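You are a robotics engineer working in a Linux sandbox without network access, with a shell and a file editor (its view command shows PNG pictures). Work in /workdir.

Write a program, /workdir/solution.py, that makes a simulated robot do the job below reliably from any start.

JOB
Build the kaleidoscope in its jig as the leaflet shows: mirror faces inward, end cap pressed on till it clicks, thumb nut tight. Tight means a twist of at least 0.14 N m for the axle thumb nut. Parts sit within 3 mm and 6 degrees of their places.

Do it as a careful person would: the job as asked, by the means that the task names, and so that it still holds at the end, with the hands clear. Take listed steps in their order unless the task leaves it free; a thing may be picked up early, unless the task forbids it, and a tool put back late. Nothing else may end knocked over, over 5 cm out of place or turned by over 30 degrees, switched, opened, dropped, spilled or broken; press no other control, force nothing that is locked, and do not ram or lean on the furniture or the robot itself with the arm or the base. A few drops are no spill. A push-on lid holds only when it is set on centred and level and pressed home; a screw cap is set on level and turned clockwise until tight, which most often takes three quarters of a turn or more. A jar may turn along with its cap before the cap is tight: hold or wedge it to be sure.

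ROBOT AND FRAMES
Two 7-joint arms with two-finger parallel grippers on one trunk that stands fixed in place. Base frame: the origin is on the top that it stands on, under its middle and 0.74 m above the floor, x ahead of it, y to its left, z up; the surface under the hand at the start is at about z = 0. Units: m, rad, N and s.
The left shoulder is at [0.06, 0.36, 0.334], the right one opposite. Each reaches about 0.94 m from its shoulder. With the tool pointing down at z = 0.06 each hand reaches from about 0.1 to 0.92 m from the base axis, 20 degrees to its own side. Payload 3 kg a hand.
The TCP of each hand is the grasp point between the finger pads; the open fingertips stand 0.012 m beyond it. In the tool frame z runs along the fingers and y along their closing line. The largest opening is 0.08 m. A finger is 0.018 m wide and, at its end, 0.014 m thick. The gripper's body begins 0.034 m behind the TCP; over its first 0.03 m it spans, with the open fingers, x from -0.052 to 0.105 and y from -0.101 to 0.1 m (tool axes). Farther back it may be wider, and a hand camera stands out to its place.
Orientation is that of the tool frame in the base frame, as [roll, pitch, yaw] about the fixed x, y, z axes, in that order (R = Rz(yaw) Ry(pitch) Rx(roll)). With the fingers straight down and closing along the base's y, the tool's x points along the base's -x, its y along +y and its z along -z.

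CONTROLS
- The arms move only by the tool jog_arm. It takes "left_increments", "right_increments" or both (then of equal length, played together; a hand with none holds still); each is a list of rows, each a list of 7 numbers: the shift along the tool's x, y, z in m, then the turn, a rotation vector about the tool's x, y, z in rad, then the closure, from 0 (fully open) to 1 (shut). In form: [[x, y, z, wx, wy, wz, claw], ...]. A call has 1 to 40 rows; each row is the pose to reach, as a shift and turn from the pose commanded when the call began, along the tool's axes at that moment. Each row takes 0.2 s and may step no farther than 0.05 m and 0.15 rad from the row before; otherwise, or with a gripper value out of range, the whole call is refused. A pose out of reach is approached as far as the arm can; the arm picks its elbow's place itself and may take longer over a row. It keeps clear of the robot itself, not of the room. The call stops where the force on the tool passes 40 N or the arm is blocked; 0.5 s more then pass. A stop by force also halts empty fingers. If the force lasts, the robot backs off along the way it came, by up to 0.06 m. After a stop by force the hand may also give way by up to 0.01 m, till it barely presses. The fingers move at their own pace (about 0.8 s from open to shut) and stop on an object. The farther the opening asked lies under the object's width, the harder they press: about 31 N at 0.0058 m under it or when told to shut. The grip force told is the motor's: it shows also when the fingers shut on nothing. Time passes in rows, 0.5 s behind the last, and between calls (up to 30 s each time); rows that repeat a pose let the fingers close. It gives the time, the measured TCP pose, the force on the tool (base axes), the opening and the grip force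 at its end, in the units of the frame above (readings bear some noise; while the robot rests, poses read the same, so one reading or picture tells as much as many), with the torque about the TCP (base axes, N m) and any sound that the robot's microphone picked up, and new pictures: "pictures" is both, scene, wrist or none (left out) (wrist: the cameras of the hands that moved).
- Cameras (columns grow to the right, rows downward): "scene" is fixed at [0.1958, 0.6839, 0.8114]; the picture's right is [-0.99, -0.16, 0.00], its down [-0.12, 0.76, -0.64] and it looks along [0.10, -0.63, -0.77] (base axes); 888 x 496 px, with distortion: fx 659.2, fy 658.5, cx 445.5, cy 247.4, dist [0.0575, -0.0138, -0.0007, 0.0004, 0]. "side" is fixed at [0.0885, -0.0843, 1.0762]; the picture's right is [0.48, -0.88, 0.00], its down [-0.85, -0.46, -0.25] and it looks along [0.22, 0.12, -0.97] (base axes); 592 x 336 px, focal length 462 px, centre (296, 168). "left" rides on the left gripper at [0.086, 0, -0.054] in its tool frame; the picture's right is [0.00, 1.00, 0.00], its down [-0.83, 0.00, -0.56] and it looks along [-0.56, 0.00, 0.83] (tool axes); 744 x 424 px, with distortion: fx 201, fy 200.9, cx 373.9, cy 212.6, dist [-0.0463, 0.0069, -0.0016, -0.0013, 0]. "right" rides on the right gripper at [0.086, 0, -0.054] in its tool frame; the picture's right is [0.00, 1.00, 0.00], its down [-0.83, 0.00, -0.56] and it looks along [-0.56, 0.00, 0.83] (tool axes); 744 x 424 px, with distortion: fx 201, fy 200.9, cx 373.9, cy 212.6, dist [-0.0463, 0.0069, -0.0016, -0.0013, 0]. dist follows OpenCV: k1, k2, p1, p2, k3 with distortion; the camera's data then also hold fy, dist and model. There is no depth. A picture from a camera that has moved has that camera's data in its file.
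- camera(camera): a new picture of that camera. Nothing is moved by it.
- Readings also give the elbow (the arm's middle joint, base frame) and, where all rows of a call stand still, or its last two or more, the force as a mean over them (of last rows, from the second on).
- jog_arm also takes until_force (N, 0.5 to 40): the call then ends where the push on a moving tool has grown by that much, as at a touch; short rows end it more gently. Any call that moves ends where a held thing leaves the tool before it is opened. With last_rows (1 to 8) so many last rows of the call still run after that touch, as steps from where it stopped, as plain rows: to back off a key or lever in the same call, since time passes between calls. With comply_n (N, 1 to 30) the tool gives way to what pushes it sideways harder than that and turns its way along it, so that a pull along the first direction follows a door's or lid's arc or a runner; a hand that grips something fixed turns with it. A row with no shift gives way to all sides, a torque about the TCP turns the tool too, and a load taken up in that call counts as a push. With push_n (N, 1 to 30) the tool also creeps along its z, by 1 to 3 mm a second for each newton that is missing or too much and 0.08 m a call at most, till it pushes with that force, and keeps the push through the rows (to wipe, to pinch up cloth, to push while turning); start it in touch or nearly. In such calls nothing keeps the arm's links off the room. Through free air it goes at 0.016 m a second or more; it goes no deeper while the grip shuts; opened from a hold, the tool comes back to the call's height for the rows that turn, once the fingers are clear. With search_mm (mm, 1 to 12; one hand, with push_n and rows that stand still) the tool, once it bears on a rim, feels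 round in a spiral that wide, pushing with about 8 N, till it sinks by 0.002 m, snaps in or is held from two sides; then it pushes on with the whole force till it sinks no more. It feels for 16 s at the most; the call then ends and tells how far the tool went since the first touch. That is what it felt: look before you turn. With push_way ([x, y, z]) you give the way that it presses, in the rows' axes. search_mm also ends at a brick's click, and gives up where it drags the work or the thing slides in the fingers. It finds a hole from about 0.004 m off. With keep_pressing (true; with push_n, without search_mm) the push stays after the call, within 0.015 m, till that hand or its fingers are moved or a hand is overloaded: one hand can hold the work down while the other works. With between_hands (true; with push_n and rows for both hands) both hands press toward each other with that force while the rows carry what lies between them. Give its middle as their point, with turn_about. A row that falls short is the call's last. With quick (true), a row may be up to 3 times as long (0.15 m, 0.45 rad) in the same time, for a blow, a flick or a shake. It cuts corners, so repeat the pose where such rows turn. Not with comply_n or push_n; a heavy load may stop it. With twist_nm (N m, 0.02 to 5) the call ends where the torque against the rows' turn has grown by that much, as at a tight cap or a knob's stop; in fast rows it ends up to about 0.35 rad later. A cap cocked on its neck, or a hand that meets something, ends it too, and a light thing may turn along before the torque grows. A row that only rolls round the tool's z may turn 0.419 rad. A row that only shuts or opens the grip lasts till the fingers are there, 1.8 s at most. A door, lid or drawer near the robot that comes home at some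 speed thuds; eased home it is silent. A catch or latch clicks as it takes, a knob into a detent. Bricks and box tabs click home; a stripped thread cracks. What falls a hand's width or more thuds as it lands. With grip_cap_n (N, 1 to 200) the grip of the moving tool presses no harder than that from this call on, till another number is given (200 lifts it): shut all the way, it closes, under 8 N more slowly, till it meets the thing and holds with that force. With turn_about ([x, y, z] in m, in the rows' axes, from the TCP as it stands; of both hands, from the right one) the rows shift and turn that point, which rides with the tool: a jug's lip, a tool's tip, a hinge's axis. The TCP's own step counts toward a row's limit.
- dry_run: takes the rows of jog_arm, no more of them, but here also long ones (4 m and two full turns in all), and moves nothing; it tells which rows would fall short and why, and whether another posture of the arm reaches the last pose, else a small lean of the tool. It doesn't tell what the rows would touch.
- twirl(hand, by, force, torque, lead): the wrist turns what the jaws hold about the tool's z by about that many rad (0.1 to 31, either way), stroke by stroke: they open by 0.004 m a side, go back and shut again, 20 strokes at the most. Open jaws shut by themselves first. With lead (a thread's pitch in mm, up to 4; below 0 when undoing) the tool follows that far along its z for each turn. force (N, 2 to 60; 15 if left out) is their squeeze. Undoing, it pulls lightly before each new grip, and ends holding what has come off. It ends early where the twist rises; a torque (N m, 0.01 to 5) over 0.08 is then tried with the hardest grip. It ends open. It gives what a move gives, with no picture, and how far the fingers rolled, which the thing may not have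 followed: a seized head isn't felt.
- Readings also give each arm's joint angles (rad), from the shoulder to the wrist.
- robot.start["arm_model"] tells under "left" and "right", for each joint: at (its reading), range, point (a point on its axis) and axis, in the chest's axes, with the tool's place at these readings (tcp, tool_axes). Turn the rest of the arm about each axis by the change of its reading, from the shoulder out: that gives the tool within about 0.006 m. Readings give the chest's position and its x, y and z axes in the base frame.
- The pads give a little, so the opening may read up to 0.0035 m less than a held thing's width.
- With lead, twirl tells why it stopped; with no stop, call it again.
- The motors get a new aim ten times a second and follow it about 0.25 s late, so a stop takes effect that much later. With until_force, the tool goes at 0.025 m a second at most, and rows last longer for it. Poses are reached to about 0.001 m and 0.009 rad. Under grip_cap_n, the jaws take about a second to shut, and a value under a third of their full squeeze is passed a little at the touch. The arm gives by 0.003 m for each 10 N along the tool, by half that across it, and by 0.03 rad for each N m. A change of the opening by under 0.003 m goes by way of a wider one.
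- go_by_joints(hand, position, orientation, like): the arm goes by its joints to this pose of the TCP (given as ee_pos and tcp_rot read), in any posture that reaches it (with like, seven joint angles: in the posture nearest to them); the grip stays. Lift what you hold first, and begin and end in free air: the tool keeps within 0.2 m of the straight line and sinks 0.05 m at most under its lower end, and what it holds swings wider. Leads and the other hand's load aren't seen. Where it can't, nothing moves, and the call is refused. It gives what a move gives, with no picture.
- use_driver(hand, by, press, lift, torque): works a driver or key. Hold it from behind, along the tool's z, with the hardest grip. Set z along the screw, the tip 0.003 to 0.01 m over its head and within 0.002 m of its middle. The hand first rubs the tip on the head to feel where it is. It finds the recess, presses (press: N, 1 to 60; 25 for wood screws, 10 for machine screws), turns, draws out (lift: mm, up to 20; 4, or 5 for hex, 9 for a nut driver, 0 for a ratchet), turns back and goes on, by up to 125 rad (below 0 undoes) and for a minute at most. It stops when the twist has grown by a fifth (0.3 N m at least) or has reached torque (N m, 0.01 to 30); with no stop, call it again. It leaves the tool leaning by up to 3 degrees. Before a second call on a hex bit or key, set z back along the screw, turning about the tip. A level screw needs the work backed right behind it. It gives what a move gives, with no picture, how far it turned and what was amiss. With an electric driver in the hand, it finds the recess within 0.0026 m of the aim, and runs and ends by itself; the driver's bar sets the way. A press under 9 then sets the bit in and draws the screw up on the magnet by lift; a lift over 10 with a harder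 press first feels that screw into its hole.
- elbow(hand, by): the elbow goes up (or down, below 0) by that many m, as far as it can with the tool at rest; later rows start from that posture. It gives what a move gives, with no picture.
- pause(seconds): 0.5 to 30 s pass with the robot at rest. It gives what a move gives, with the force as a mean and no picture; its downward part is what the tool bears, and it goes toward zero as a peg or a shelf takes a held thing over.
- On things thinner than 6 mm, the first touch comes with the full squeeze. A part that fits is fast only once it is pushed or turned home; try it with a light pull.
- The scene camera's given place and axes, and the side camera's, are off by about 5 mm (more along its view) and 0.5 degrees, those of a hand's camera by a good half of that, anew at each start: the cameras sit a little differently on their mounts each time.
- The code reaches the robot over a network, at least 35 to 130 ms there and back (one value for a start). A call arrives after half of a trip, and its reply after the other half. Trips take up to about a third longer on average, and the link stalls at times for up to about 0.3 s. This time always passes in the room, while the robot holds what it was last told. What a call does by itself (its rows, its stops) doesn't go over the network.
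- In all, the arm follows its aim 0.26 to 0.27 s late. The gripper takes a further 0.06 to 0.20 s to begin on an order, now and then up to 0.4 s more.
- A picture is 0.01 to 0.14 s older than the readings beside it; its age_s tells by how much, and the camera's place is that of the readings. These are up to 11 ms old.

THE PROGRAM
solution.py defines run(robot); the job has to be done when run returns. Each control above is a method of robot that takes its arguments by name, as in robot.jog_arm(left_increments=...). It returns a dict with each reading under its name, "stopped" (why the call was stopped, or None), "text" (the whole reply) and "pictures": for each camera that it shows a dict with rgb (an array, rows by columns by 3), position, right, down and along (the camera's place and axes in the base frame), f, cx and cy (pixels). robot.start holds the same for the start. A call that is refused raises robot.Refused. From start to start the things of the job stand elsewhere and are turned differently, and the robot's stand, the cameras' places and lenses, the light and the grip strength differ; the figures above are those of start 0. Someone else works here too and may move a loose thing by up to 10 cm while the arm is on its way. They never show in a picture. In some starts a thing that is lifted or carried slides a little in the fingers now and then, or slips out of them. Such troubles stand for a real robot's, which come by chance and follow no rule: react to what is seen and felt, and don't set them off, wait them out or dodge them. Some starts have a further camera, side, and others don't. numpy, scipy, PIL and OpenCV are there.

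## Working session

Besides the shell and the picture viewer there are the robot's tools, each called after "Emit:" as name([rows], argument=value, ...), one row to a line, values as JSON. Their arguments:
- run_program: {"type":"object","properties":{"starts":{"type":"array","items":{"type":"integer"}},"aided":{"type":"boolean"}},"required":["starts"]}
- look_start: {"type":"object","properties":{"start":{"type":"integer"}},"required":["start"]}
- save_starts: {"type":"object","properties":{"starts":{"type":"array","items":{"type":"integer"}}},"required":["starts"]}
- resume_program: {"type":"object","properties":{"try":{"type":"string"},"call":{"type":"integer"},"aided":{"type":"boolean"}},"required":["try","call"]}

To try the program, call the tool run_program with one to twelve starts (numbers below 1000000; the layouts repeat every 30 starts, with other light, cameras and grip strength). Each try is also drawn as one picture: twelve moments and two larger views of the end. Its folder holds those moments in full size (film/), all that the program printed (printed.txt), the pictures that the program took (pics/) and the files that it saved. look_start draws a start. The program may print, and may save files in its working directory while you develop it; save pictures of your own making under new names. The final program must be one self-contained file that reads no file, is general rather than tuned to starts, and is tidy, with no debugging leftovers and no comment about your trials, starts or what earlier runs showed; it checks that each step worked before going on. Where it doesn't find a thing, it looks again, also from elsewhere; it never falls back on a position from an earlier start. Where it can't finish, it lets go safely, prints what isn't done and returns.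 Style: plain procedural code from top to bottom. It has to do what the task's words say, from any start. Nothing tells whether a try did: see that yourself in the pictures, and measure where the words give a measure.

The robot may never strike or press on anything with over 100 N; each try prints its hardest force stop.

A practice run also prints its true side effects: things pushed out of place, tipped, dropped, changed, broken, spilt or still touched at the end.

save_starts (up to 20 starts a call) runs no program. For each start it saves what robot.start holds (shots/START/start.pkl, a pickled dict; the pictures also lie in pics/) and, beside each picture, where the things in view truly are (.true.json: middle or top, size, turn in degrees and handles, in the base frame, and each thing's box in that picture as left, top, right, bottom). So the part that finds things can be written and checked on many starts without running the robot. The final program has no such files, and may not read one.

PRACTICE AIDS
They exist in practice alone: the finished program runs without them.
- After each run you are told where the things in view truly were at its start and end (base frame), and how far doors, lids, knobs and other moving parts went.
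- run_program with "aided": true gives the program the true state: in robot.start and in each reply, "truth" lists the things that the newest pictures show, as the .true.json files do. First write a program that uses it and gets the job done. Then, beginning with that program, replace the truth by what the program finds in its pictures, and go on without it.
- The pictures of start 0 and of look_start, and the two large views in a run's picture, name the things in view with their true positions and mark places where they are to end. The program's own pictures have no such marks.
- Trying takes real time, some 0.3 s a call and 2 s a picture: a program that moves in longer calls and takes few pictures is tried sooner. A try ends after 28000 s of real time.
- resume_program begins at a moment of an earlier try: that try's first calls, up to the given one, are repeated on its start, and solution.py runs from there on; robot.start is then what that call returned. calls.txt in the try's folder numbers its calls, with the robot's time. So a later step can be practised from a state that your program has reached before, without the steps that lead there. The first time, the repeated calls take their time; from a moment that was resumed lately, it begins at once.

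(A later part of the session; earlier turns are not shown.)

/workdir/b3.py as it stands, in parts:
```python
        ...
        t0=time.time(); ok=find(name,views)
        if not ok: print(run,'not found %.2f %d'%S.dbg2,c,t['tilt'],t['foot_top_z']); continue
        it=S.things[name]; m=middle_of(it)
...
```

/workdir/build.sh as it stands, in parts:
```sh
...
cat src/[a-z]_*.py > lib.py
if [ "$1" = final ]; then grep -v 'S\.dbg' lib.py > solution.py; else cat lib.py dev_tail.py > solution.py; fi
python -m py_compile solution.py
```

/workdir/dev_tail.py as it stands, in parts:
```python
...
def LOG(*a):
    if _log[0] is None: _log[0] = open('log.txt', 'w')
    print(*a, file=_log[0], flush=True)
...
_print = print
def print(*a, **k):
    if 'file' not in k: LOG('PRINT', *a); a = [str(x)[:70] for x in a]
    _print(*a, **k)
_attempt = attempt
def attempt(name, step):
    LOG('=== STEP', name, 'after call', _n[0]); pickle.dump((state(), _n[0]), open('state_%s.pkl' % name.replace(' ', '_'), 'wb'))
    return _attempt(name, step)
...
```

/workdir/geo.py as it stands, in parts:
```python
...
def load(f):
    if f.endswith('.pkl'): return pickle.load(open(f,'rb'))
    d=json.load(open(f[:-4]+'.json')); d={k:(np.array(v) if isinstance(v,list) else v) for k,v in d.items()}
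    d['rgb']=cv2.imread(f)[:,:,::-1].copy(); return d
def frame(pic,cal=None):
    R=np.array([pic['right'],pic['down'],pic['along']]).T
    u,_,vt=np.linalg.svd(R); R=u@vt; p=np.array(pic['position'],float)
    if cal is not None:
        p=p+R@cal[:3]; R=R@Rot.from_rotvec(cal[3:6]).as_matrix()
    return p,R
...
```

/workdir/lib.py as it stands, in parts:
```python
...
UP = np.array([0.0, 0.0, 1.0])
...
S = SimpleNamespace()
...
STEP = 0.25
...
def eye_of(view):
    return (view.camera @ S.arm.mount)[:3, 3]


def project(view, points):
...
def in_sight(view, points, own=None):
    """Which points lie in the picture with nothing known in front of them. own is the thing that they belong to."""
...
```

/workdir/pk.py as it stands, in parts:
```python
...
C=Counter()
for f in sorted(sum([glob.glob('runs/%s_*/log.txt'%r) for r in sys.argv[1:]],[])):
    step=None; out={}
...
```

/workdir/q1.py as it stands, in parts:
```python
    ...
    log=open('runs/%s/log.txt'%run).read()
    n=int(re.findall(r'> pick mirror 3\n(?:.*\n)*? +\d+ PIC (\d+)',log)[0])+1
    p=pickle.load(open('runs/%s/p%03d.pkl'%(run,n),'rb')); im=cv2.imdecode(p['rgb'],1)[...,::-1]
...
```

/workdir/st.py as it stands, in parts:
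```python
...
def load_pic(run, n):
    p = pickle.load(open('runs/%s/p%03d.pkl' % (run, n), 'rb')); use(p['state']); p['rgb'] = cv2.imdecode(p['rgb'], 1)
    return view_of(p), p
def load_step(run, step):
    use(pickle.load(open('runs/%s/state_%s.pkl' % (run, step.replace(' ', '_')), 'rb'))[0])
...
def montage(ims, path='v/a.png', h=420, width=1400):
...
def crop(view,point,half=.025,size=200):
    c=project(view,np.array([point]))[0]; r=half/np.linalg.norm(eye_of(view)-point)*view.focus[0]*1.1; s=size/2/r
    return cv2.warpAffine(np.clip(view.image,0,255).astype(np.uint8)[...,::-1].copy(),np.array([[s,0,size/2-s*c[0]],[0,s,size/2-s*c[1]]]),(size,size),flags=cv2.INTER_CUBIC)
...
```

Emit:
run_program(starts=[0,1,2,4,5,6,7,8,10,11,12,13], aided=true)

```text
start 0: the program ran to its end; ended at 518 s after 335 calls; force stops 0; side effects: none; picture: runs/043_start0/film.png
truly, at the start (base frame, m): mirror strip middle [0.299, 0.2, 0.077], turned -90.0 degrees; mirror strip middle [0.299, 0.265, 0.077], turned -90.0 degrees; mirror strip middle [0.299, 0.33, 0.077], turned -90.0 degrees; red colour wheel middle [0.404, -0.181, 0.019], turned -122.0 degrees; green colour wheel middle [0.243, -0.295, 0.018], turned 57.0 degrees; black spacer middle [0.408, 0.086, 0.017], turned 41.0 degrees; brass end cap middle [0.352, 0.173, 0.024], turned -109.0 degrees; axle thumb nut middle [0.245, 0.033, 0.019], turned 123.0 degrees; kaleidoscope leaflet middle [0.622, 0.023, 0.133], turned -88.0 degrees; kaleidoscope barrel middle [0.317, 0.07, 0.106], turned -90.0 degrees; kaleidoscope work board middle [0.32, 0.07, 0.021], turned -90.0 degrees
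truly, at the end (base frame, m): mirror strip middle [0.332, 0.071, 0.076], turned -90.0 degrees; mirror strip middle [0.314, 0.061, 0.076], turned 150.0 degrees; mirror strip middle [0.327, 0.19, 0.028], turned 1.0 degrees; red colour wheel middle [0.404, -0.181, 0.019], turned -122.0 degrees; green colour wheel middle [0.243, -0.295, 0.018], turned 57.0 degrees; black spacer middle [0.408, 0.086, 0.017], turned 41.0 degrees; brass end cap middle [0.352, 0.173, 0.024], turned -109.0 degrees; axle thumb nut middle [0.245, 0.033, 0.019], turned 123.0 degrees
mirror 1: the part has slipped out of the fingers
mirror 1: the mirror 1 does not lie as it did
mirror 2: the part has slipped out of the fingers
mirror 2: the mirror 2 does not lie as it did
mirror 3: the part has slipped out of the fingers
mirror 3: the arm cannot get there
mirror 3: the arm cannot get there
mirror 3: the arm cannot get there
mirror 3: the arm cannot get there
mirror 3: the arm cannot get there
mirror 3: the arm cannot get there
mirror 3: the arm cannot get there
mirror 3: the arm cannot get there
mirror 3: the arm cannot get there
mirror 3: the arm cannot get there
mirror 3: the arm cannot get there
mirror 3: the arm cannot get there
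mirror 3: the arm cannot get there
mirror 3: the arm cannot get there
mirror 3: the arm cannot get there
mirror 3: the arm cannot get there
mirror 3: the arm cannot get there
mirror 3: the arm cannot get there
mirror 3: the arm cannot get there
FAILED mirror 3
The kaleidoscope is built.

start 1: the program ran to its end; ended at 520 s after 337 calls; force stops 1, the hardest at 40 N; side effects: none; picture: runs/043_start1/film.png
truly, at the start (base frame, m): mirror strip middle [0.349, 0.05, 0.077], turned -90.0 degrees; mirror strip middle [0.349, 0.115, 0.077], turned -90.0 degrees; mirror strip middle [0.349, 0.18, 0.077], turned -90.0 degrees; red colour wheel middle [0.492, -0.363, 0.019], turned -83.0 degrees; green colour wheel middle [0.254, -0.079, 0.019], turned 43.0 degrees; black spacer middle [0.317, -0.21, 0.017], turned -14.0 degrees; brass end cap middle [0.453, -0.023, 0.024], turned 16.0 degrees; axle thumb nut middle [0.248, -0.371, 0.019], turned -89.0 degrees; kaleidoscope leaflet middle [0.657, -0.103, 0.133], turned -89.0 degrees; kaleidoscope barrel middle [0.367, -0.08, 0.106], turned -90.0 degrees; kaleidoscope work board middle [0.37, -0.08, 0.021], turned -90.0 degrees
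truly, at the end (base frame, m): mirror strip middle [0.47, -0.22, 0.013], turned -90.0 degrees; mirror strip middle [0.348, 0.115, 0.077], turned -90.0 degrees; mirror strip middle [0.316, 0.008, 0.013], turned 24.0 degrees; red colour wheel middle [0.492, -0.363, 0.019], turned -83.0 degrees; green colour wheel middle [0.254, -0.079, 0.019], turned 43.0 degrees; black spacer middle [0.317, -0.21, 0.017], turned -14.0 degrees; brass end cap middle [0.453, -0.023, 0.024], turned 16.0 degrees; axle thumb nut middle [0.248, -0.371, 0.019], turned -89.0 degrees
mirror 1: the part has slipped out of the fingers
mirror 1: the mirror 1 does not lie as it did
mirror 1: no good grip on the mirror 1 was found
mirror 1: the hand was stopped: stopped in row 7 (right hand): the for
FAILED mirror 1
mirror 2: the part has slipped out of the fingers
mirror 2: the arm cannot get there
mirror 2: the arm cannot get there
mirror 2: the arm cannot get there
mirror 2: the arm cannot get there
mirror 2: the arm cannot get there
mirror 2: the arm cannot get there
mirror 2: the arm cannot get there
mirror 2: the arm cannot get there
mirror 2: the arm cannot get there
mirror 2: the arm cannot get there
mirror 2: the arm cannot get there
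mirror 2: the arm cannot get there
mirror 2: the arm cannot get there
mirror 2: the arm cannot get there
mirror 2: the arm cannot get there
mirror 2: the arm cannot get there
mirror 2: the arm cannot get there
mirror 2: the arm cannot get there
mirror 2: the arm cannot get there
FAILED mirror 2
mirror 3: the part has slipped out of the fingers
mirror 3: the mirror 3 does not lie as it did
mirror 3: the arm cannot get there
mirror 3: the arm cannot get there
mirror 3: the arm cannot get there
mirror 3: the arm cannot get there
mirror 3: the arm cannot get there
mirror 3: the arm cannot get there
mirror 3: the arm cannot get there
mirror 3: the arm cannot get there
mirror 3: the arm cannot get there
mirror 3: the arm cannot get there
mirror 3: the arm cannot get there
mirror 3: the arm cannot get there
mirror 3: the arm cannot get there
mirror 3: the arm cannot get there
mirror 3: the arm cannot get there
mirror 3: the arm cannot get there
mirror 3: the arm cannot get there
mirror 3: the arm cannot get there
FAILED mirror 3
The kaleidoscope is built.

start 2: the program ran to its end; ended at 705 s after 429 calls; force stops 0; side effects: none; picture: runs/043_start2/film.png
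truly, at the start (base frame, m): mirror strip middle [0.349, 0.1, 0.077], turned -90.0 degrees; mirror strip middle [0.349, 0.165, 0.077], turned -90.0 degrees; mirror strip middle [0.349, 0.23, 0.077], turned -90.0 degrees; red colour wheel middle [0.264, -0.315, 0.019], turned 144.0 degrees; green colour wheel middle [0.383, -0.214, 0.019], turned 86.0 degrees; black spacer middle [0.312, -0.09, 0.017], turned 32.0 degrees; brass end cap middle [0.241, 0.111, 0.024], turned -140.0 degrees; axle thumb nut middle [0.429, -0.005, 0.019], turned 150.0 degrees; kaleidoscope leaflet middle [0.669, -0.036, 0.133], turned -89.0 degrees; kaleidoscope barrel middle [0.367, -0.03, 0.106], turned -90.0 degrees
truly, at the end (base frame, m): mirror strip middle [0.395, 0.011, 0.073], turned -86.0 degrees; mirror strip middle [0.364, -0.041, 0.076], turned 149.0 degrees; mirror strip middle [0.364, -0.02, 0.076], turned 29.0 degrees; red colour wheel middle [0.264, -0.315, 0.019], turned 144.0 degrees; green colour wheel middle [0.383, -0.214, 0.019], turned 86.0 degrees; black spacer middle [0.312, -0.09, 0.017], turned 32.0 degrees; brass end cap middle [0.241, 0.111, 0.024], turned -140.0 degrees; axle thumb nut middle [0.429, -0.005, 0.019], turned 150.0 degrees
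mirror 1: the part has slipped out of the fingers
mirror 1: the mirror 1 is not to be found
mirror 1: no dark mirror back is to be seen in the holder
mirror 1: the mirror 1 is not to be found
mirror 1: no dark mirror back is to be seen in the holder
mirror 1: the mirror 1 is not to be found
FAILED mirror 1
mirror 2: the part has slipped out of the fingers
mirror 2: the mirror 2 is not to be found
mirror 3: the part has slipped out of the fingers
mirror 3: the mirror sticks in its groove
mirror 3: the part has slipped out of the fingers
The kaleidoscope is built.

start 4: the program ran to its end; ended at 369 s after 240 calls; force stops 0; side effects: none; picture: runs/043_start4/film.png
truly, at the start (base frame, m): mirror strip middle [0.349, 0.15, 0.077], turned -90.0 degrees; mirror strip middle [0.349, 0.215, 0.077], turned -90.0 degrees; mirror strip middle [0.349, 0.28, 0.077], turned -90.0 degrees; red colour wheel middle [0.282, -0.135, 0.019], turned 48.0 degrees; green colour wheel middle [0.489, -0.104, 0.019], turned 147.0 degrees; black spacer middle [0.447, -0.317, 0.017], turned 10.0 degrees; brass end cap middle [0.416, 0.197, 0.024], turned -63.0 degrees; axle thumb nut middle [0.451, -0.017, 0.019], turned 89.0 degrees; kaleidoscope leaflet middle [0.677, 0.002, 0.133], turned -93.0 degrees; kaleidoscope barrel middle [0.367, 0.02, 0.106], turned -90.0 degrees; kaleidoscope work board middle [0.37, 0.02, 0.021], turned -90.0 degrees
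truly, at the end (base frame, m): mirror strip middle [0.378, 0.203, 0.013], turned -2.0 degrees; mirror strip middle [0.312, 0.165, 0.031], turned -77.0 degrees; mirror strip middle [0.364, 0.03, 0.076], turned 30.0 degrees; red colour wheel middle [0.282, -0.135, 0.019], turned 48.0 degrees; green colour wheel middle [0.489, -0.104, 0.019], turned 147.0 degrees; black spacer middle [0.447, -0.317, 0.017], turned 10.0 degrees; brass end cap middle [0.416, 0.197, 0.024], turned -63.0 degrees; axle thumb nut middle [0.451, -0.017, 0.019], turned 89.0 degrees
mirror 1: the part has slipped out of the fingers
mirror 1: the arm cannot get there
mirror 1: the arm cannot get there
mirror 1: the arm cannot get there
mirror 1: the arm cannot get there
mirror 1: the arm cannot get there
mirror 1: the arm cannot get there
mirror 1: the arm cannot get there
mirror 1: the arm cannot get there
mirror 1: the arm cannot get there
mirror 1: the arm cannot get there
mirror 1: the arm cannot get there
mirror 1: the arm cannot get there
mirror 1: the arm cannot get there
mirror 1: the arm cannot get there
mirror 1: the arm cannot get there
mirror 1: the arm cannot get there
mirror 1: the arm cannot get there
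mirror 1: the arm cannot get there
mirror 1: the arm cannot get there
FAILED mirror 1
mirror 2: the part has slipped out of the fingers
mirror 2: the arm cannot get there
mirror 2: the arm cannot get there
mirror 2: the arm cannot get there
mirror 2: the arm cannot get there
mirror 2: the arm cannot get there
mirror 2: the arm cannot get there
mirror 2: the arm cannot get there
mirror 2: the arm cannot get there
mirror 2: the arm cannot get there
mirror 2: the arm cannot get there
mirror 2: the arm cannot get there
mirror 2: the arm cannot get there
mirror 2: the arm cannot get there
mirror 2: the arm cannot get there
mirror 2: the arm cannot get there
mirror 2: the arm cannot get there
mirror 2: the arm cannot get there
mirror 2: the arm cannot get there
mirror 2: the arm cannot get there
FAILED mirror 2
mirror 3: the part has slipped out of the fingers
The kaleidoscope is built.

start 5: the program ran to its end; ended at 351 s after 231 calls; force stops 0; side effects: none; picture: runs/043_start5/film.png
truly, at the start (base frame, m): mirror strip middle [0.299, 0.0, 0.077], turned -90.0 degrees; mirror strip middle [0.299, 0.065, 0.077], turned -90.0 degrees; mirror strip middle [0.299, 0.13, 0.077], turned -90.0 degrees; red colour wheel middle [0.194, -0.255, 0.019], turned 160.0 degrees; green colour wheel middle [0.152, -0.136, 0.018], turned 89.0 degrees; black spacer middle [0.23, -0.476, 0.017], turned -115.0 degrees; brass end cap middle [0.237, 0.026, 0.024], turned -54.0 degrees; axle thumb nut middle [0.447, -0.379, 0.019], turned 4.0 degrees; kaleidoscope leaflet middle [0.61, -0.057, 0.133], turned -87.0 degrees; kaleidoscope barrel middle [0.317, -0.13, 0.106], turned -90.0 degrees; kaleidoscope work board middle [0.32, -0.13, 0.021], turned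 -90.0 degrees
truly, at the end (base frame, m): mirror strip middle [0.318, 0.009, 0.036], turned -130.0 degrees; mirror strip middle [0.319, -0.127, 0.076], turned 26.0 degrees; mirror strip middle [0.314, -0.12, 0.076], turned 30.0 degrees; red colour wheel middle [0.194, -0.255, 0.019], turned 160.0 degrees; green colour wheel middle [0.152, -0.136, 0.018], turned 89.0 degrees; black spacer middle [0.23, -0.476, 0.017], turned -115.0 degrees; brass end cap middle [0.237, 0.026, 0.024], turned -54.0 degrees; axle thumb nut middle [0.447, -0.379, 0.019], turned 4.0 degrees
mirror 1: the part has slipped out of the fingers
mirror 1: the arm cannot get there
mirror 1: the arm cannot get there
mirror 1: the arm cannot get there
mirror 1: the arm cannot get there
mirror 1: the arm cannot get there
mirror 1: the arm cannot get there
mirror 1: the arm cannot get there
mirror 1: the arm cannot get there
mirror 1: the arm cannot get there
mirror 1: the arm cannot get there
mirror 1: the arm cannot get there
mirror 1: the arm cannot get there
mirror 1: the arm cannot get there
mirror 1: the arm cannot get there
mirror 1: the arm cannot get there
mirror 1: the arm cannot get there
mirror 1: the arm cannot get there
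mirror 1: the arm cannot get there
mirror 1: the arm cannot get there
FAILED mirror 1
mirror 2: the part has slipped out of the fingers
mirror 2: the arm cannot get there
mirror 2: the arm cannot get there
mirror 2: the arm cannot get there
mirror 2: the arm cannot get there
mirror 2: the arm cannot get there
mirror 2: the arm cannot get there
mirror 2: the arm cannot get there
mirror 2: the arm cannot get there
mirror 2: the arm cannot get there
mirror 2: the arm cannot get there
mirror 2: the arm cannot get there
mirror 2: the arm cannot get there
mirror 2: the arm cannot get there
mirror 2: the arm cannot get there
mirror 2: the arm cannot get there
mirror 2: the arm cannot get there
mirror 2: the arm cannot get there
mirror 2: the arm cannot get there
mirror 2: the arm cannot get there
FAILED mirror 2
mirror 3: the part has slipped out of the fingers
The kaleidoscope is built.

start 6: the program ran to its end; ended at 473 s after 290 calls; force stops 0; side effects: none; picture: runs/043_start6/film.png
truly, at the start (base frame, m): mirror strip middle [0.349, 0.05, 0.077], turned -90.0 degrees; mirror strip middle [0.349, 0.115, 0.077], turned -90.0 degrees; mirror strip middle [0.349, 0.18, 0.077], turned -90.0 degrees; red colour wheel middle [0.198, -0.24, 0.017], turned 26.0 degrees; green colour wheel middle [0.499, -0.193, 0.019], turned 32.0 degrees; black spacer middle [0.306, -0.135, 0.017], turned -2.0 degrees; brass end cap middle [0.434, -0.411, 0.024], turned 85.0 degrees; axle thumb nut middle [0.252, -0.352, 0.019], turned 65.0 degrees; kaleidoscope leaflet middle [0.673, -0.016, 0.133], turned -90.0 degrees; kaleidoscope barrel middle [0.367, -0.08, 0.106], turned -90.0 degrees; kaleidoscope work board middle [0.37, -0.08, 0.021], turned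 -90.0 degrees
truly, at the end (base frame, m): mirror strip middle [0.389, -0.002, 0.013], turned -102.0 degrees; mirror strip middle [0.364, -0.09, 0.076], turned -30.0 degrees; mirror strip middle [0.418, -0.033, 0.036], turned 89.0 degrees; red colour wheel middle [0.198, -0.24, 0.017], turned 26.0 degrees; green colour wheel middle [0.499, -0.193, 0.019], turned 32.0 degrees; black spacer middle [0.306, -0.135, 0.017], turned -2.0 degrees; brass end cap middle [0.434, -0.411, 0.024], turned 85.0 degrees; axle thumb nut middle [0.252, -0.352, 0.019], turned 65.0 degrees
mirror 1: the part has slipped out of the fingers
mirror 1: the mirror 1 does not lie as it did
mirror 1: the arm cannot get there
mirror 1: the arm cannot get there
mirror 1: the arm cannot get there
mirror 1: the arm cannot get there
mirror 1: the arm cannot get there
mirror 1: the arm cannot get there
mirror 1: the arm cannot get there
mirror 1: the arm cannot get there
mirror 1: the arm cannot get there
mirror 1: the arm cannot get there
mirror 1: the arm cannot get there
mirror 1: the arm cannot get there
mirror 1: the arm cannot get there
mirror 1: the arm cannot get there
mirror 1: the arm cannot get there
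mirror 1: the arm cannot get there
mirror 1: the arm cannot get there
mirror 1: the arm cannot get there
FAILED mirror 1
mirror 2: the part has slipped out of the fingers
mirror 3: the part has slipped out of the fingers
mirror 3: the arm cannot get there
mirror 3: the arm cannot get there
mirror 3: the arm cannot get there
mirror 3: the arm cannot get there
mirror 3: the arm cannot get there
mirror 3: the arm cannot get there
mirror 3: the arm cannot get there
mirror 3: the arm cannot get there
mirror 3: the arm cannot get there
mirror 3: the arm cannot get there
mirror 3: the arm cannot get there
mirror 3: the arm cannot get there
mirror 3: the arm cannot get there
mirror 3: the arm cannot get there
mirror 3: the arm cannot get there
mirror 3: the arm cannot get there
mirror 3: the arm cannot get there
mirror 3: the arm cannot get there
mirror 3: the arm cannot get there
FAILED mirror 3
The kaleidoscope is built.

start 7: the program ran to its end; ended at 605 s after 389 calls; force stops 5, the hardest at 59 N; side effects: none; picture: runs/043_start7/film.png
truly, at the start (base frame, m): mirror strip middle [0.349, 0.0, 0.077], turned -90.0 degrees; mirror strip middle [0.349, 0.065, 0.077], turned -90.0 degrees; mirror strip middle [0.349, 0.13, 0.077], turned -90.0 degrees; red colour wheel middle [0.42, -0.318, 0.019], turned 59.0 degrees; green colour wheel middle [0.258, -0.329, 0.019], turned 122.0 degrees; black spacer middle [0.217, -0.035, 0.017], turned -25.0 degrees; brass end cap middle [0.257, -0.205, 0.024], turned -6.0 degrees; axle thumb nut middle [0.27, -0.475, 0.019], turned 88.0 degrees; kaleidoscope barrel middle [0.367, -0.13, 0.106], turned -90.0 degrees; kaleidoscope leaflet middle [0.689, -0.215, 0.133], turned -90.0 degrees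; kaleidoscope work board middle [0.37, -0.13, 0.021], turned -90.0 degrees
truly, at the end (base frame, m): mirror strip middle [0.35, -0.103, 0.076], turned 152.0 degrees; mirror strip middle [0.328, 0.102, 0.077], turned -88.0 degrees; mirror strip middle [0.277, 0.053, 0.028], turned -75.0 degrees; red colour wheel middle [0.412, -0.279, 0.019], turned 61.0 degrees; green colour wheel middle [0.251, -0.295, 0.019], turned 123.0 degrees; black spacer middle [0.194, -0.006, 0.017], turned -25.0 degrees; brass end cap middle [0.246, -0.171, 0.024], turned -4.0 degrees; axle thumb nut middle [0.267, -0.44, 0.019], turned 89.0 degrees
mirror 1: the part has slipped out of the fingers
mirror 1: the mirror 1 does not lie as it did
mirror 1: the arm cannot get there
mirror 1: the arm cannot get there
mirror 1: the arm cannot get there
mirror 1: the arm cannot get there
mirror 1: the arm cannot get there
mirror 1: the arm cannot get there
mirror 1: the arm cannot get there
mirror 1: the arm cannot get there
mirror 1: the arm cannot get there
mirror 1: the arm cannot get there
mirror 1: the arm cannot get there
mirror 1: the arm cannot get there
mirror 1: the arm cannot get there
mirror 1: the arm cannot get there
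mirror 1: the arm cannot get there
mirror 1: the arm cannot get there
mirror 1: the arm cannot get there
mirror 1: the arm cannot get there
FAILED mirror 1
mirror 2: the part has slipped out of the fingers
mirror 2: the mirror 2 does not lie as it did
mirror 2: the mirror 2 does not lie as it did
mirror 2: the mirror 2 does not lie as it did
mirror 3: the part has slipped out of the fingers
mirror 3: the mirror 3 does not lie as it did
mirror 3: the mirror 3 does not lie as it did
mirror 3: the mirror 3 does not lie as it did
mirror 3: the mirror 3 does not lie as it did
mirror 3: the arm was stopped on its way: stopped (left hand): the for
mirror 3: the arm was stopped on its way: stopped (left hand): the for
mirror 3: the arm was stopped on its way: stopped (left hand): the for
mirror 3: the arm was stopped on its way: stopped (right hand): the fo
mirror 3: the arm was stopped on its way: stopped (right hand): the fo
mirror 3: the mirror 3 does not lie as it did
mirror 3: the fingers touched something on the way to the mirror 3
FAILED mirror 3
The kaleidoscope is built.

start 8: the program ran to its end; ended at 336 s after 220 calls; force stops 0; side effects: none; picture: runs/043_start8/film.png
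truly, at the start (base frame, m): mirror strip middle [0.349, 0.05, 0.077], turned -90.0 degrees; mirror strip middle [0.349, 0.115, 0.077], turned -90.0 degrees; mirror strip middle [0.349, 0.18, 0.077], turned -90.0 degrees; red colour wheel middle [0.293, -0.438, 0.019], turned -140.0 degrees; green colour wheel middle [0.257, -0.181, 0.019], turned -60.0 degrees; black spacer middle [0.45, -0.14, 0.017], turned -162.0 degrees; brass end cap middle [0.301, 0.003, 0.024], turned -165.0 degrees; axle thumb nut middle [0.418, -0.396, 0.019], turned 81.0 degrees; kaleidoscope leaflet middle [0.657, -0.081, 0.133], turned -87.0 degrees; kaleidoscope barrel middle [0.367, -0.08, 0.106], turned -90.0 degrees; kaleidoscope work board middle [0.37, -0.08, 0.021], turned -90.0 degrees
truly, at the end (base frame, m): mirror strip middle [0.382, -0.079, 0.076], turned -90.0 degrees; mirror strip middle [0.391, 0.061, 0.013], turned 159.0 degrees; mirror strip middle [0.402, 0.186, 0.013], turned -152.0 degrees; red colour wheel middle [0.293, -0.438, 0.019], turned -140.0 degrees; green colour wheel middle [0.257, -0.181, 0.019], turned -60.0 degrees; black spacer middle [0.51, -0.177, 0.017], turned 103.0 degrees; brass end cap middle [0.301, 0.003, 0.024], turned -165.0 degrees; axle thumb nut middle [0.418, -0.396, 0.019], turned 81.0 degrees
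mirror 1: the part has slipped out of the fingers
mirror 2: the part has slipped out of the fingers
mirror 2: the arm cannot get there
mirror 2: the arm cannot get there
mirror 2: the arm cannot get there
mirror 2: the arm cannot get there
mirror 2: the arm cannot get there
mirror 2: the arm cannot get there
mirror 2: the arm cannot get there
mirror 2: the arm cannot get there
mirror 2: the arm cannot get there
mirror 2: the arm cannot get there
mirror 2: the arm cannot get there
mirror 2: the arm cannot get there
mirror 2: the arm cannot get there
mirror 2: the arm cannot get there
mirror 2: the arm cannot get there
mirror 2: the arm cannot get there
mirror 2: the arm cannot get there
mirror 2: the arm cannot get there
mirror 2: the arm cannot get there
FAILED mirror 2
mirror 3: the part has slipped out of the fingers
mirror 3: the arm cannot get there
mirror 3: the arm cannot get there
mirror 3: the arm cannot get there
mirror 3: the arm cannot get there
mirror 3: the arm cannot get there
mirror 3: the arm cannot get there
mirror 3: the arm cannot get there
mirror 3: the arm cannot get there
mirror 3: the arm cannot get there
mirror 3: the arm cannot get there
mirror 3: the arm cannot get there
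mirror 3: the arm cannot get there
mirror 3: the arm cannot get there
mirror 3: the arm cannot get there
mirror 3: the arm cannot get there
mirror 3: the arm cannot get there
mirror 3: the arm cannot get there
mirror 3: the arm cannot get there
mirror 3: the arm cannot get there
FAILED mirror 3
The kaleidoscope is built.

start 10: the program ran to its end; ended at 677 s after 427 calls; force stops 0; side effects: none; picture: runs/043_start10/film.png
truly, at the start (base frame, m): mirror strip middle [0.299, 0.15, 0.077], turned -90.0 degrees; mirror strip middle [0.299, 0.215, 0.077], turned -90.0 degrees; mirror strip middle [0.299, 0.28, 0.077], turned -90.0 degrees; red colour wheel middle [0.422, 0.063, 0.019], turned 92.0 degrees; green colour wheel middle [0.394, -0.104, 0.019], turned -172.0 degrees; brass end cap middle [0.213, 0.093, 0.024], turned -21.0 degrees; axle thumb nut middle [0.214, 0.023, 0.019], turned 74.0 degrees; kaleidoscope leaflet middle [0.607, 0.098, 0.133], turned -91.0 degrees; kaleidoscope barrel middle [0.317, 0.02, 0.106], turned -90.0 degrees; kaleidoscope work board middle [0.32, 0.02, 0.021], turned -90.0 degrees; label feeder middle [0.286, 0.75, 0.038], turned -90.0 degrees
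truly, at the end (base frame, m): mirror strip middle [0.332, 0.02, 0.076], turned -90.0 degrees; mirror strip middle [0.055, 0.091, 0.001], turned -170.0 degrees; mirror strip middle [0.314, 0.03, 0.076], turned 30.0 degrees; red colour wheel middle [0.422, 0.063, 0.019], turned 92.0 degrees; green colour wheel middle [0.394, -0.104, 0.019], turned -172.0 degrees; brass end cap middle [0.213, 0.093, 0.024], turned -21.0 degrees; axle thumb nut middle [0.214, 0.023, 0.019], turned 74.0 degrees
mirror 1: the part has slipped out of the fingers
mirror 1: the mirror 1 is not to be found
mirror 2: the part has slipped out of the fingers
mirror 2: the mirror 2 is not to be found
mirror 2: no dark mirror back is to be seen in the holder
mirror 2: the mirror 2 is not to be found
mirror 2: no dark mirror back is to be seen in the holder
mirror 2: the mirror 2 is not to be found
FAILED mirror 2
mirror 3: the part has slipped out of the fingers
The kaleidoscope is built.

start 11: the program ran to its end; ended at 339 s after 214 calls; force stops 0; side effects: none; picture: runs/043_start11/film.png
truly, at the start (base frame, m): mirror strip middle [0.299, 0.2, 0.077], turned -90.0 degrees; mirror strip middle [0.299, 0.265, 0.077], turned -90.0 degrees; mirror strip middle [0.299, 0.33, 0.077], turned -90.0 degrees; red colour wheel middle [0.149, -0.097, 0.017], turned -63.0 degrees; green colour wheel middle [0.229, -0.253, 0.019], turned 111.0 degrees; black spacer middle [0.433, 0.039, 0.017], turned -149.0 degrees; brass end cap middle [0.262, -0.076, 0.024], turned -56.0 degrees; axle thumb nut middle [0.162, -0.005, 0.019], turned 142.0 degrees; kaleidoscope leaflet middle [0.62, 0.008, 0.133], turned -92.0 degrees; kaleidoscope barrel middle [0.317, 0.07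, 0.106], turned -90.0 degrees; kaleidoscope work board middle [0.32, 0.07, 0.021], turned -90.0 degrees
truly, at the end (base frame, m): mirror strip middle [0.379, 0.15, 0.013], turned -98.0 degrees; mirror strip middle [0.342, 0.22, 0.015], turned 164.0 degrees; mirror strip middle [0.301, 0.33, 0.077], turned -90.0 degrees; red colour wheel middle [0.149, -0.097, 0.017], turned -63.0 degrees; green colour wheel middle [0.229, -0.253, 0.019], turned 111.0 degrees; black spacer middle [0.433, 0.039, 0.017], turned -149.0 degrees; brass end cap middle [0.262, -0.076, 0.024], turned -56.0 degrees; axle thumb nut middle [0.162, -0.005, 0.019], turned 142.0 degrees
mirror 1: the part has slipped out of the fingers
mirror 1: the arm cannot get there
mirror 1: the arm cannot get there
mirror 1: the arm cannot get there
mirror 1: the arm cannot get there
mirror 1: the arm cannot get there
mirror 1: the arm cannot get there
mirror 1: the arm cannot get there
mirror 1: the arm cannot get there
mirror 1: the arm cannot get there
mirror 1: the arm cannot get there
mirror 1: the arm cannot get there
mirror 1: the arm cannot get there
mirror 1: the arm cannot get there
mirror 1: the arm cannot get there
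mirror 1: the arm cannot get there
mirror 1: the arm cannot get there
mirror 1: the arm cannot get there
mirror 1: the arm cannot get there
mirror 1: the arm cannot get there
FAILED mirror 1
mirror 2: the part has slipped out of the fingers
mirror 2: the arm cannot get there
mirror 2: the arm cannot get there
mirror 2: the arm cannot get there
mirror 2: the arm cannot get there
mirror 2: the arm cannot get there
mirror 2: the arm cannot get there
mirror 2: the arm cannot get there
mirror 2: the arm cannot get there
mirror 2: the arm cannot get there
mirror 2: the arm cannot get there
mirror 2: the arm cannot get there
mirror 2: the arm cannot get there
mirror 2: the arm cannot get there
mirror 2: the arm cannot get there
mirror 2: the arm cannot get there
mirror 2: the arm cannot get there
mirror 2: the arm cannot get there
mirror 2: the arm cannot get there
mirror 2: the arm cannot get there
FAILED mirror 2
mirror 3: the part has slipped out of the fingers
mirror 3: the arm cannot get there
mirror 3: the arm cannot get there
mirror 3: the arm cannot get there
mirror 3: the arm cannot get there
mirror 3: the arm cannot get there
mirror 3: the arm cannot get there
mirror 3: the arm cannot get there
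mirror 3: the arm cannot get there
mirror 3: the arm cannot get there
mirror 3: the arm cannot get there
mirror 3: the arm cannot get there
mirror 3: the arm cannot get there
mirror 3: the arm cannot get there
mirror 3: the arm cannot get there
mirror 3: the arm cannot get there
mirror 3: the arm cannot get there
mirror 3: the arm cannot get there
mirror 3: the arm cannot get there
mirror 3: the arm cannot get there
FAILED mirror 3
The kaleidoscope is built.

start 12: the program ran to its end; ended at 663 s after 439 calls; force stops 0; side effects: none; picture: runs/043_start12/film.png
truly, at the start (base frame, m): mirror strip middle [0.349, 0.05, 0.077], turned -90.0 degrees; mirror strip middle [0.349, 0.115, 0.077], turned -90.0 degrees; mirror strip middle [0.349, 0.18, 0.077], turned -90.0 degrees; red colour wheel middle [0.466, -0.027, 0.019], turned 164.0 degrees; green colour wheel middle [0.264, 0.003, 0.019], turned 68.0 degrees; black spacer middle [0.425, -0.144, 0.017], turned -130.0 degrees; brass end cap middle [0.411, 0.099, 0.024], turned 65.0 degrees; axle thumb nut middle [0.214, -0.154, 0.019], turned 178.0 degrees; kaleidoscope leaflet middle [0.662, 0.023, 0.133], turned -91.0 degrees; kaleidoscope barrel middle [0.367, -0.08, 0.106], turned -90.0 degrees; kaleidoscope work board middle [0.37, -0.08, 0.021], turned -90.0 degrees
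truly, at the end (base frame, m): mirror strip middle [0.381, -0.08, 0.076], turned -90.0 degrees; mirror strip middle [0.363, -0.09, 0.076], turned 150.0 degrees; mirror strip middle [0.363, -0.07, 0.076], turned -151.0 degrees; red colour wheel middle [0.466, -0.027, 0.019], turned 164.0 degrees; green colour wheel middle [0.264, 0.003, 0.019], turned 68.0 degrees; black spacer middle [0.425, -0.144, 0.017], turned -130.0 degrees; brass end cap middle [0.41, 0.099, 0.024], turned 65.0 degrees; axle thumb nut middle [0.214, -0.154, 0.019], turned 178.0 degrees
mirror 1: the part has slipped out of the fingers
mirror 2: the part has slipped out of the fingers
mirror 2: the mirror 2 does not lie as it did
mirror 2: the mirror 2 does not lie as it did
mirror 2: the mirror 2 does not lie as it did
mirror 2: the mirror 2 is not to be found
mirror 3: the part has slipped out of the fingers
mirror 3: the mirror 3 does not lie as it did
The kaleidoscope is built.

start 13: the program ran to its end; ended at 918 s after 580 calls; force stops 0; side effects: none; picture: runs/043_start13/film.png
truly, at the start (base frame, m): mirror strip middle [0.349, 0.0, 0.077], turned -90.0 degrees; mirror strip middle [0.349, 0.065, 0.077], turned -90.0 degrees; mirror strip middle [0.349, 0.13, 0.077], turned -90.0 degrees; red colour wheel middle [0.47, -0.451, 0.019], turned 137.0 degrees; green colour wheel middle [0.323, -0.221, 0.019], turned -169.0 degrees; black spacer middle [0.218, -0.396, 0.017], turned 125.0 degrees; brass end cap middle [0.232, -0.089, 0.024], turned -77.0 degrees; axle thumb nut middle [0.294, -0.469, 0.019], turned 34.0 degrees; kaleidoscope leaflet middle [0.68, -0.035, 0.133], turned -88.0 degrees; kaleidoscope barrel middle [0.367, -0.13, 0.106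], turned -90.0 degrees; kaleidoscope work board middle [0.37, -0.13, 0.021], turned -90.0 degrees
truly, at the end (base frame, m): mirror strip middle [0.39, -0.101, 0.103], turned -76.0 degrees; mirror strip middle [0.507, -0.251, 0.013], turned 1.0 degrees; mirror strip middle [0.471, 0.146, 0.013], turned -150.0 degrees; red colour wheel middle [0.47, -0.451, 0.019], turned 137.0 degrees; green colour wheel middle [0.323, -0.221, 0.019], turned -169.0 degrees; black spacer middle [0.218, -0.396, 0.017], turned 125.0 degrees; brass end cap middle [0.232, -0.089, 0.024], turned -77.0 degrees; axle thumb nut middle [0.294, -0.469, 0.019], turned 34.0 degrees
mirror 1: the part has slipped out of the fingers
mirror 1: the mirror 1 is not to be found
mirror 1: no dark mirror back is to be seen in the holder
mirror 1: the mirror 1 is not to be found
mirror 1: no dark mirror back is to be seen in the holder
mirror 1: the mirror 1 is not to be found
FAILED mirror 1
mirror 2: the part has slipped out of the fingers
mirror 2: the mirror 2 is not to be found
mirror 2: the fingers did not close on the mirror 2
mirror 2: the fingers did not close on the mirror 2
mirror 2: the fingers did not close on the mirror 2
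mirror 2: the mirror 2 is turned otherwise than it seemed
mirror 2: the mirror sticks in its groove
mirror 2: the mirror sticks in its groove
mirror 2: the mirror 2 does not lie as it did
FAILED mirror 2
mirror 3: the part has slipped out of the fingers
mirror 3: the mirror 3 does not lie as it did
mirror 3: the mirror sticks in its groove
mirror 3: the mirror sticks in its groove
mirror 3: the mirror sticks in its groove
FAILED mirror 3
The kaleidoscope is built.
```

```bash
cd /workdir && python - <<'E'
s=open('dev_tail.py').read()
s=s.replace("""    if 'file' not in k: LOG('PRINT', *a); a = [str(x)[:70] for x in a]
    _print(*a, **k)""","""    if 'file' in k: return _print(*a, **k)
    LOG('PRINT', *a)
    if a[0].startswith(('Not done', 'The ')): _print(*a)""")
open('dev_tail.py','w').write(s)
E
cat > m1.py <<'E'
from st import *
import glob,re,sys
ims=[]; 
cases=[]
for d in sorted(glob.glob('runs/%s_*'%sys.argv[1]),key=lambda d:int(d.split('start')[1])):
    run=d[5:]; L=open(d+'/log.txt').read().split('=== STEP ')[2:]
    for block in L:
        name=block.split(' after')[0]
        if 'DROP' not in block: continue
        after=block.split('DROP',1)[1]; ok='RESULT %s True'%name in block
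        head=after.split('PRINT')[1:]; seg=after
        pn=[int(x) for x in re.findall(r'PIC (\d+)',after)]
        f=re.findall(r'find %s (\w+) ([\d.]+) (\d+) ?(.*)'%name,after)
        k=next((i for i,x in enumerate(f) if x[0]=='True'),None)
        cases.append((run,name,ok,pn))
        print(run[9:],name[-1],'OK ' if ok else 'BAD',after.split('\n')[0].split('at')[1],'pics',pn[0],pn[-1],'found after',k,f[k][1] if k is not None else '',re.sub(r'array|[()]','',f[k][3]) if k is not None else '')
pickle.dump(cases,open('cases_%s.pkl'%sys.argv[1],'wb'))
E
python m1.py 043; ls runs/043_start0 | grep -v "^p0" | head -20; ls runs/043_start0/film
```

```text
0 1 OK   [332.8  70.7 303.6] pics 9 26 found after 0 0.88 [215.83,  99.57,   1.  ], 90
0 2 OK   [305.1 210.9 260.9] pics 29 52 found after 2 0.72 [198.81, 171.94,  19.96], 97
0 3 BAD  [335.8 207.2 253.3] pics 55 55 found after 0 0.89 [330.61, 126.26,  13.  ], 90
1 1 BAD  [389.9  -8.5 307.3] pics 9 43 found after 1 0.91 [379.1 ,  26.59,  46.64], 84
1 2 BAD  [351.1 115.1 189. ] pics 46 48 found after 2 0.92 [ 411.33, -220.95,   13.37], 90
1 3 BAD  [357.  -31.3 272.2] pics 51 54 found after 1 0.76 [358.9 , -90.63,   8.33], 105
2 1 BAD  [387.9  10.4 369.6] pics 9 45 found after None  
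2 2 OK   [347.  164.3 300.2] pics 48 62 found after None  
2 3 OK   [361.2 201.9 274.1] pics 65 90 found after 2 0.93 [397.17, 221.67,  13.  ], 90
4 1 BAD  [380.5  19.9 420.3] pics 9 10 found after 1 0.96 [376.27, 141.65,  13.  ], 90
4 2 BAD  [352.1 189.6 224.6] pics 13 14 found after 1 0.82 [375.14, 135.55,  30.7 ], 79
4 3 OK   [341.8 159.2 428.4] pics 17 29 found after 3 0.80 [260.59,  73.13,  16.6 ], 102
5 1 BAD  [309.2 -49.5 340.2] pics 9 10 found after 1 0.81 [345.44, -14.65,  13.  ], 90
5 2 BAD  [304.   65.4 250.7] pics 13 14 found after 1 0.91 [354.02, -19.27,   2.91], 103
5 3 OK   [ 314.3 -121.2  254.4] pics 18 28 found after 1 0.91 [263.6 ,  65.37,  13.  ], 90
6 1 BAD  [392.  -22.  335.5] pics 9 12 found after 1 0.92 [435.42, -27.33,  13.  ], 90
6 2 OK   [379.  -50.1 378.4] pics 15 32 found after 2 0.96 [303.74,  17.74,  13.  ], 90
6 3 BAD  [358.4   5.7 321.2] pics 35 42 found after 7 0.75 [449.44, -13.56,  13.  ], 90
7 1 BAD  [374.8 -21.2 259.1] pics 9 12 found after 1 0.73 [398.09, -83.25,  41.56], 77
7 2 OK   [350.7  64.8 383.6] pics 15 35 found after 1 0.88 [403.08, -79.86,  11.05], 102
7 3 BAD  [377.9  53.4 228.7] pics 38 62 found after 4 0.94 [280.43,   9.78,  17.67], 111
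8 1 OK   [380.  -79.1 422.4] pics 9 17 found after 0 0.98 [ 394.22, -202.36,   13.  ], 90
8 2 BAD  [384.5  -6.6 323.2] pics 20 21 found after 1 0.98 [369.58,   5.29,  13.  ], 90
8 3 BAD  [357.  140.4 257.6] pics 24 25 found after 1 0.92 [369.81,   3.79,  18.29], 89
10 1 OK   [297.6 150.1 165. ] pics 9 28 found after None  
10 2 BAD  [318.8  31.9 401.8] pics 31 62 found after None  
10 3 OK   [232.4 122.6 285.5] pics 65 86 found after 2 0.82 [213.72, 160.14,  13.  ], 90
11 1 BAD  [312.2 164.6 255.3] pics 9 11 found after 2 0.93 [440.22, 141.58,  14.58], 91
11 2 BAD  [312.1 158.2 307.6] pics 14 15 found after 1 0.97 [324.94, 162.06,  13.  ], 90
11 3 BAD  [297.5 330.  160.5] pics 18 19 found after 1 0.92 [325.39, 160.48,  22.27], 87
12 1 OK   [380.6 -78.8 421.5] pics 9 30 found after 2 0.94 [474.33,  75.73,  13.  ], 90
12 2 OK   [353.2 114.3 176.1] pics 33 59 found after 1 0.76 [242.15, -16.38,  18.59], 107
12 3 OK   [359.7 158.6 237.4] pics 62 86 found after 1 0.78 [239.92, -24.31,  20.23], 97
13 1 BAD  [393.4 -86.5 366.8] pics 9 43 found after None  
13 2 BAD  [349.3  65.2 316.3] pics 46 75 found after 10 0.99 [ 471.89, -378.26,   13.  ], 90
13 3 BAD  [361.6  95.3 211.4] pics 78 110 found after 0 0.93 [379.69,  96.73,  47.65], 72
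calls.txt
film
film.png
log.txt
pics
printed.txt
solution.py
state_mirror_1.pkl
state_mirror_2.pkl
state_mirror_3.pkl
state_survey.pkl
00_0s.png
01_26s.png
02_53s.png
03_76s.png
04_100s.png
05_129s.png
06_174s.png
07_217s.png
08_271s.png
09_336s.png
10_420s.png
11_518s.png
```

```bash
cd /workdir && cat > m2.py <<'E'
from st import *
import sys
cases=pickle.load(open('cases_%s.pkl'%sys.argv[1],'rb')); ims=[]
for run,name,ok,pn in cases:
    tag=run[9:]+'/'+name[-1]
    if tag not in sys.argv[2:]: continue
    # truth: the mirror that is neither in a holder nor seated nor known before
    load_step(run,name); known=[]
    v,p=load_pic(run,pn[0]-1); before=[tuple(t['centre']) for t in p['truth'] if 'mirror' in t['name']]
    best=None
    for n in pn[:5]:
        v,p=load_pic(run,n)
        for t in p['truth']:
            if 'mirror' in t['name'] and min([np.linalg.norm(np.subtract(t['centre'],b)) for b in before]+[9])>.004:
                px=project(v,np.array([t['centre']]))[0]; sc=np.linalg.norm(eye_of(v)-t['centre'])+np.linalg.norm(px-v.centre)/1500+.3*(not in_sight(v,np.array([t['centre']])+.002*UP)[0])
                if best is None or sc<best[0]: best=(sc,n,t)
    if not best: print(tag,'no truth'); continue
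    _,n,t=best; v,p=load_pic(run,n); print(tag,n,np.array(t['centre'])*1000,'rel',(np.array(t['centre'])-S.board.frame[:3,3])[:2]*1000,t['yaw'],t['tilt'],t['foot_top_z'])
    im=crop(v,np.array(t['centre']),.11,340); im=np.clip(im*(110/np.median(im)),0,255).astype(np.uint8); cv2.putText(im,tag,(5,25),0,.8,(255,255,255),2); ims.append(im)
montage(ims,h=340)
E
python m2.py 043 0/3 1/1 2/1 4/1 4/2 5/1 6/1 6/3 7/1 8/2 11/1 13/1
```

```text
0/3 55 [327. 190.  28.] rel [  7.27 119.67] 1.0 76 [0.012, 0.045]
1/1 10 [331.  53.  36.] rel [-38.54 133.1 ] -119.0 109 [0.012, 0.059]
2/1 10 [398.   9.  73.] rel [27.95 39.14] -95.0 25 [0.012, 0.135]
4/1 10 [378. 203.  13.] rel [  7.9 183.6] -2.0 90 [0.012, 0.015]
4/2 14 [317. 156.  32.] rel [-53.1 136.6] -74.0 107 [0.012, 0.052]
5/1 10 [317.   9.  36.] rel [ -2.96 138.69] -130.0 72 [0.012, 0.06]
6/1 11 [372. -16.  33.] rel [ 2.11 63.38] -113.0 106 [0.012, 0.055]
6/3 36 [418. -33.  36.] rel [48.11 46.38] 89.0 112 [0.012, 0.06]
7/1 10 [327. -35.  13.] rel [-42.5   94.15] -121.0 90 [0.012, 0.015]
8/2 21 [391.  61.  13.] rel [ 21.41 140.17] 159.0 90 [0.012, 0.015]
11/1 11 [379. 150.  13.] rel [58.65 79.93] -98.0 90 [0.012, 0.015]
13/1 10 [ 390. -100.  103.] rel [20.29 30.14] -77.0 6 [0.042, 0.164]
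```

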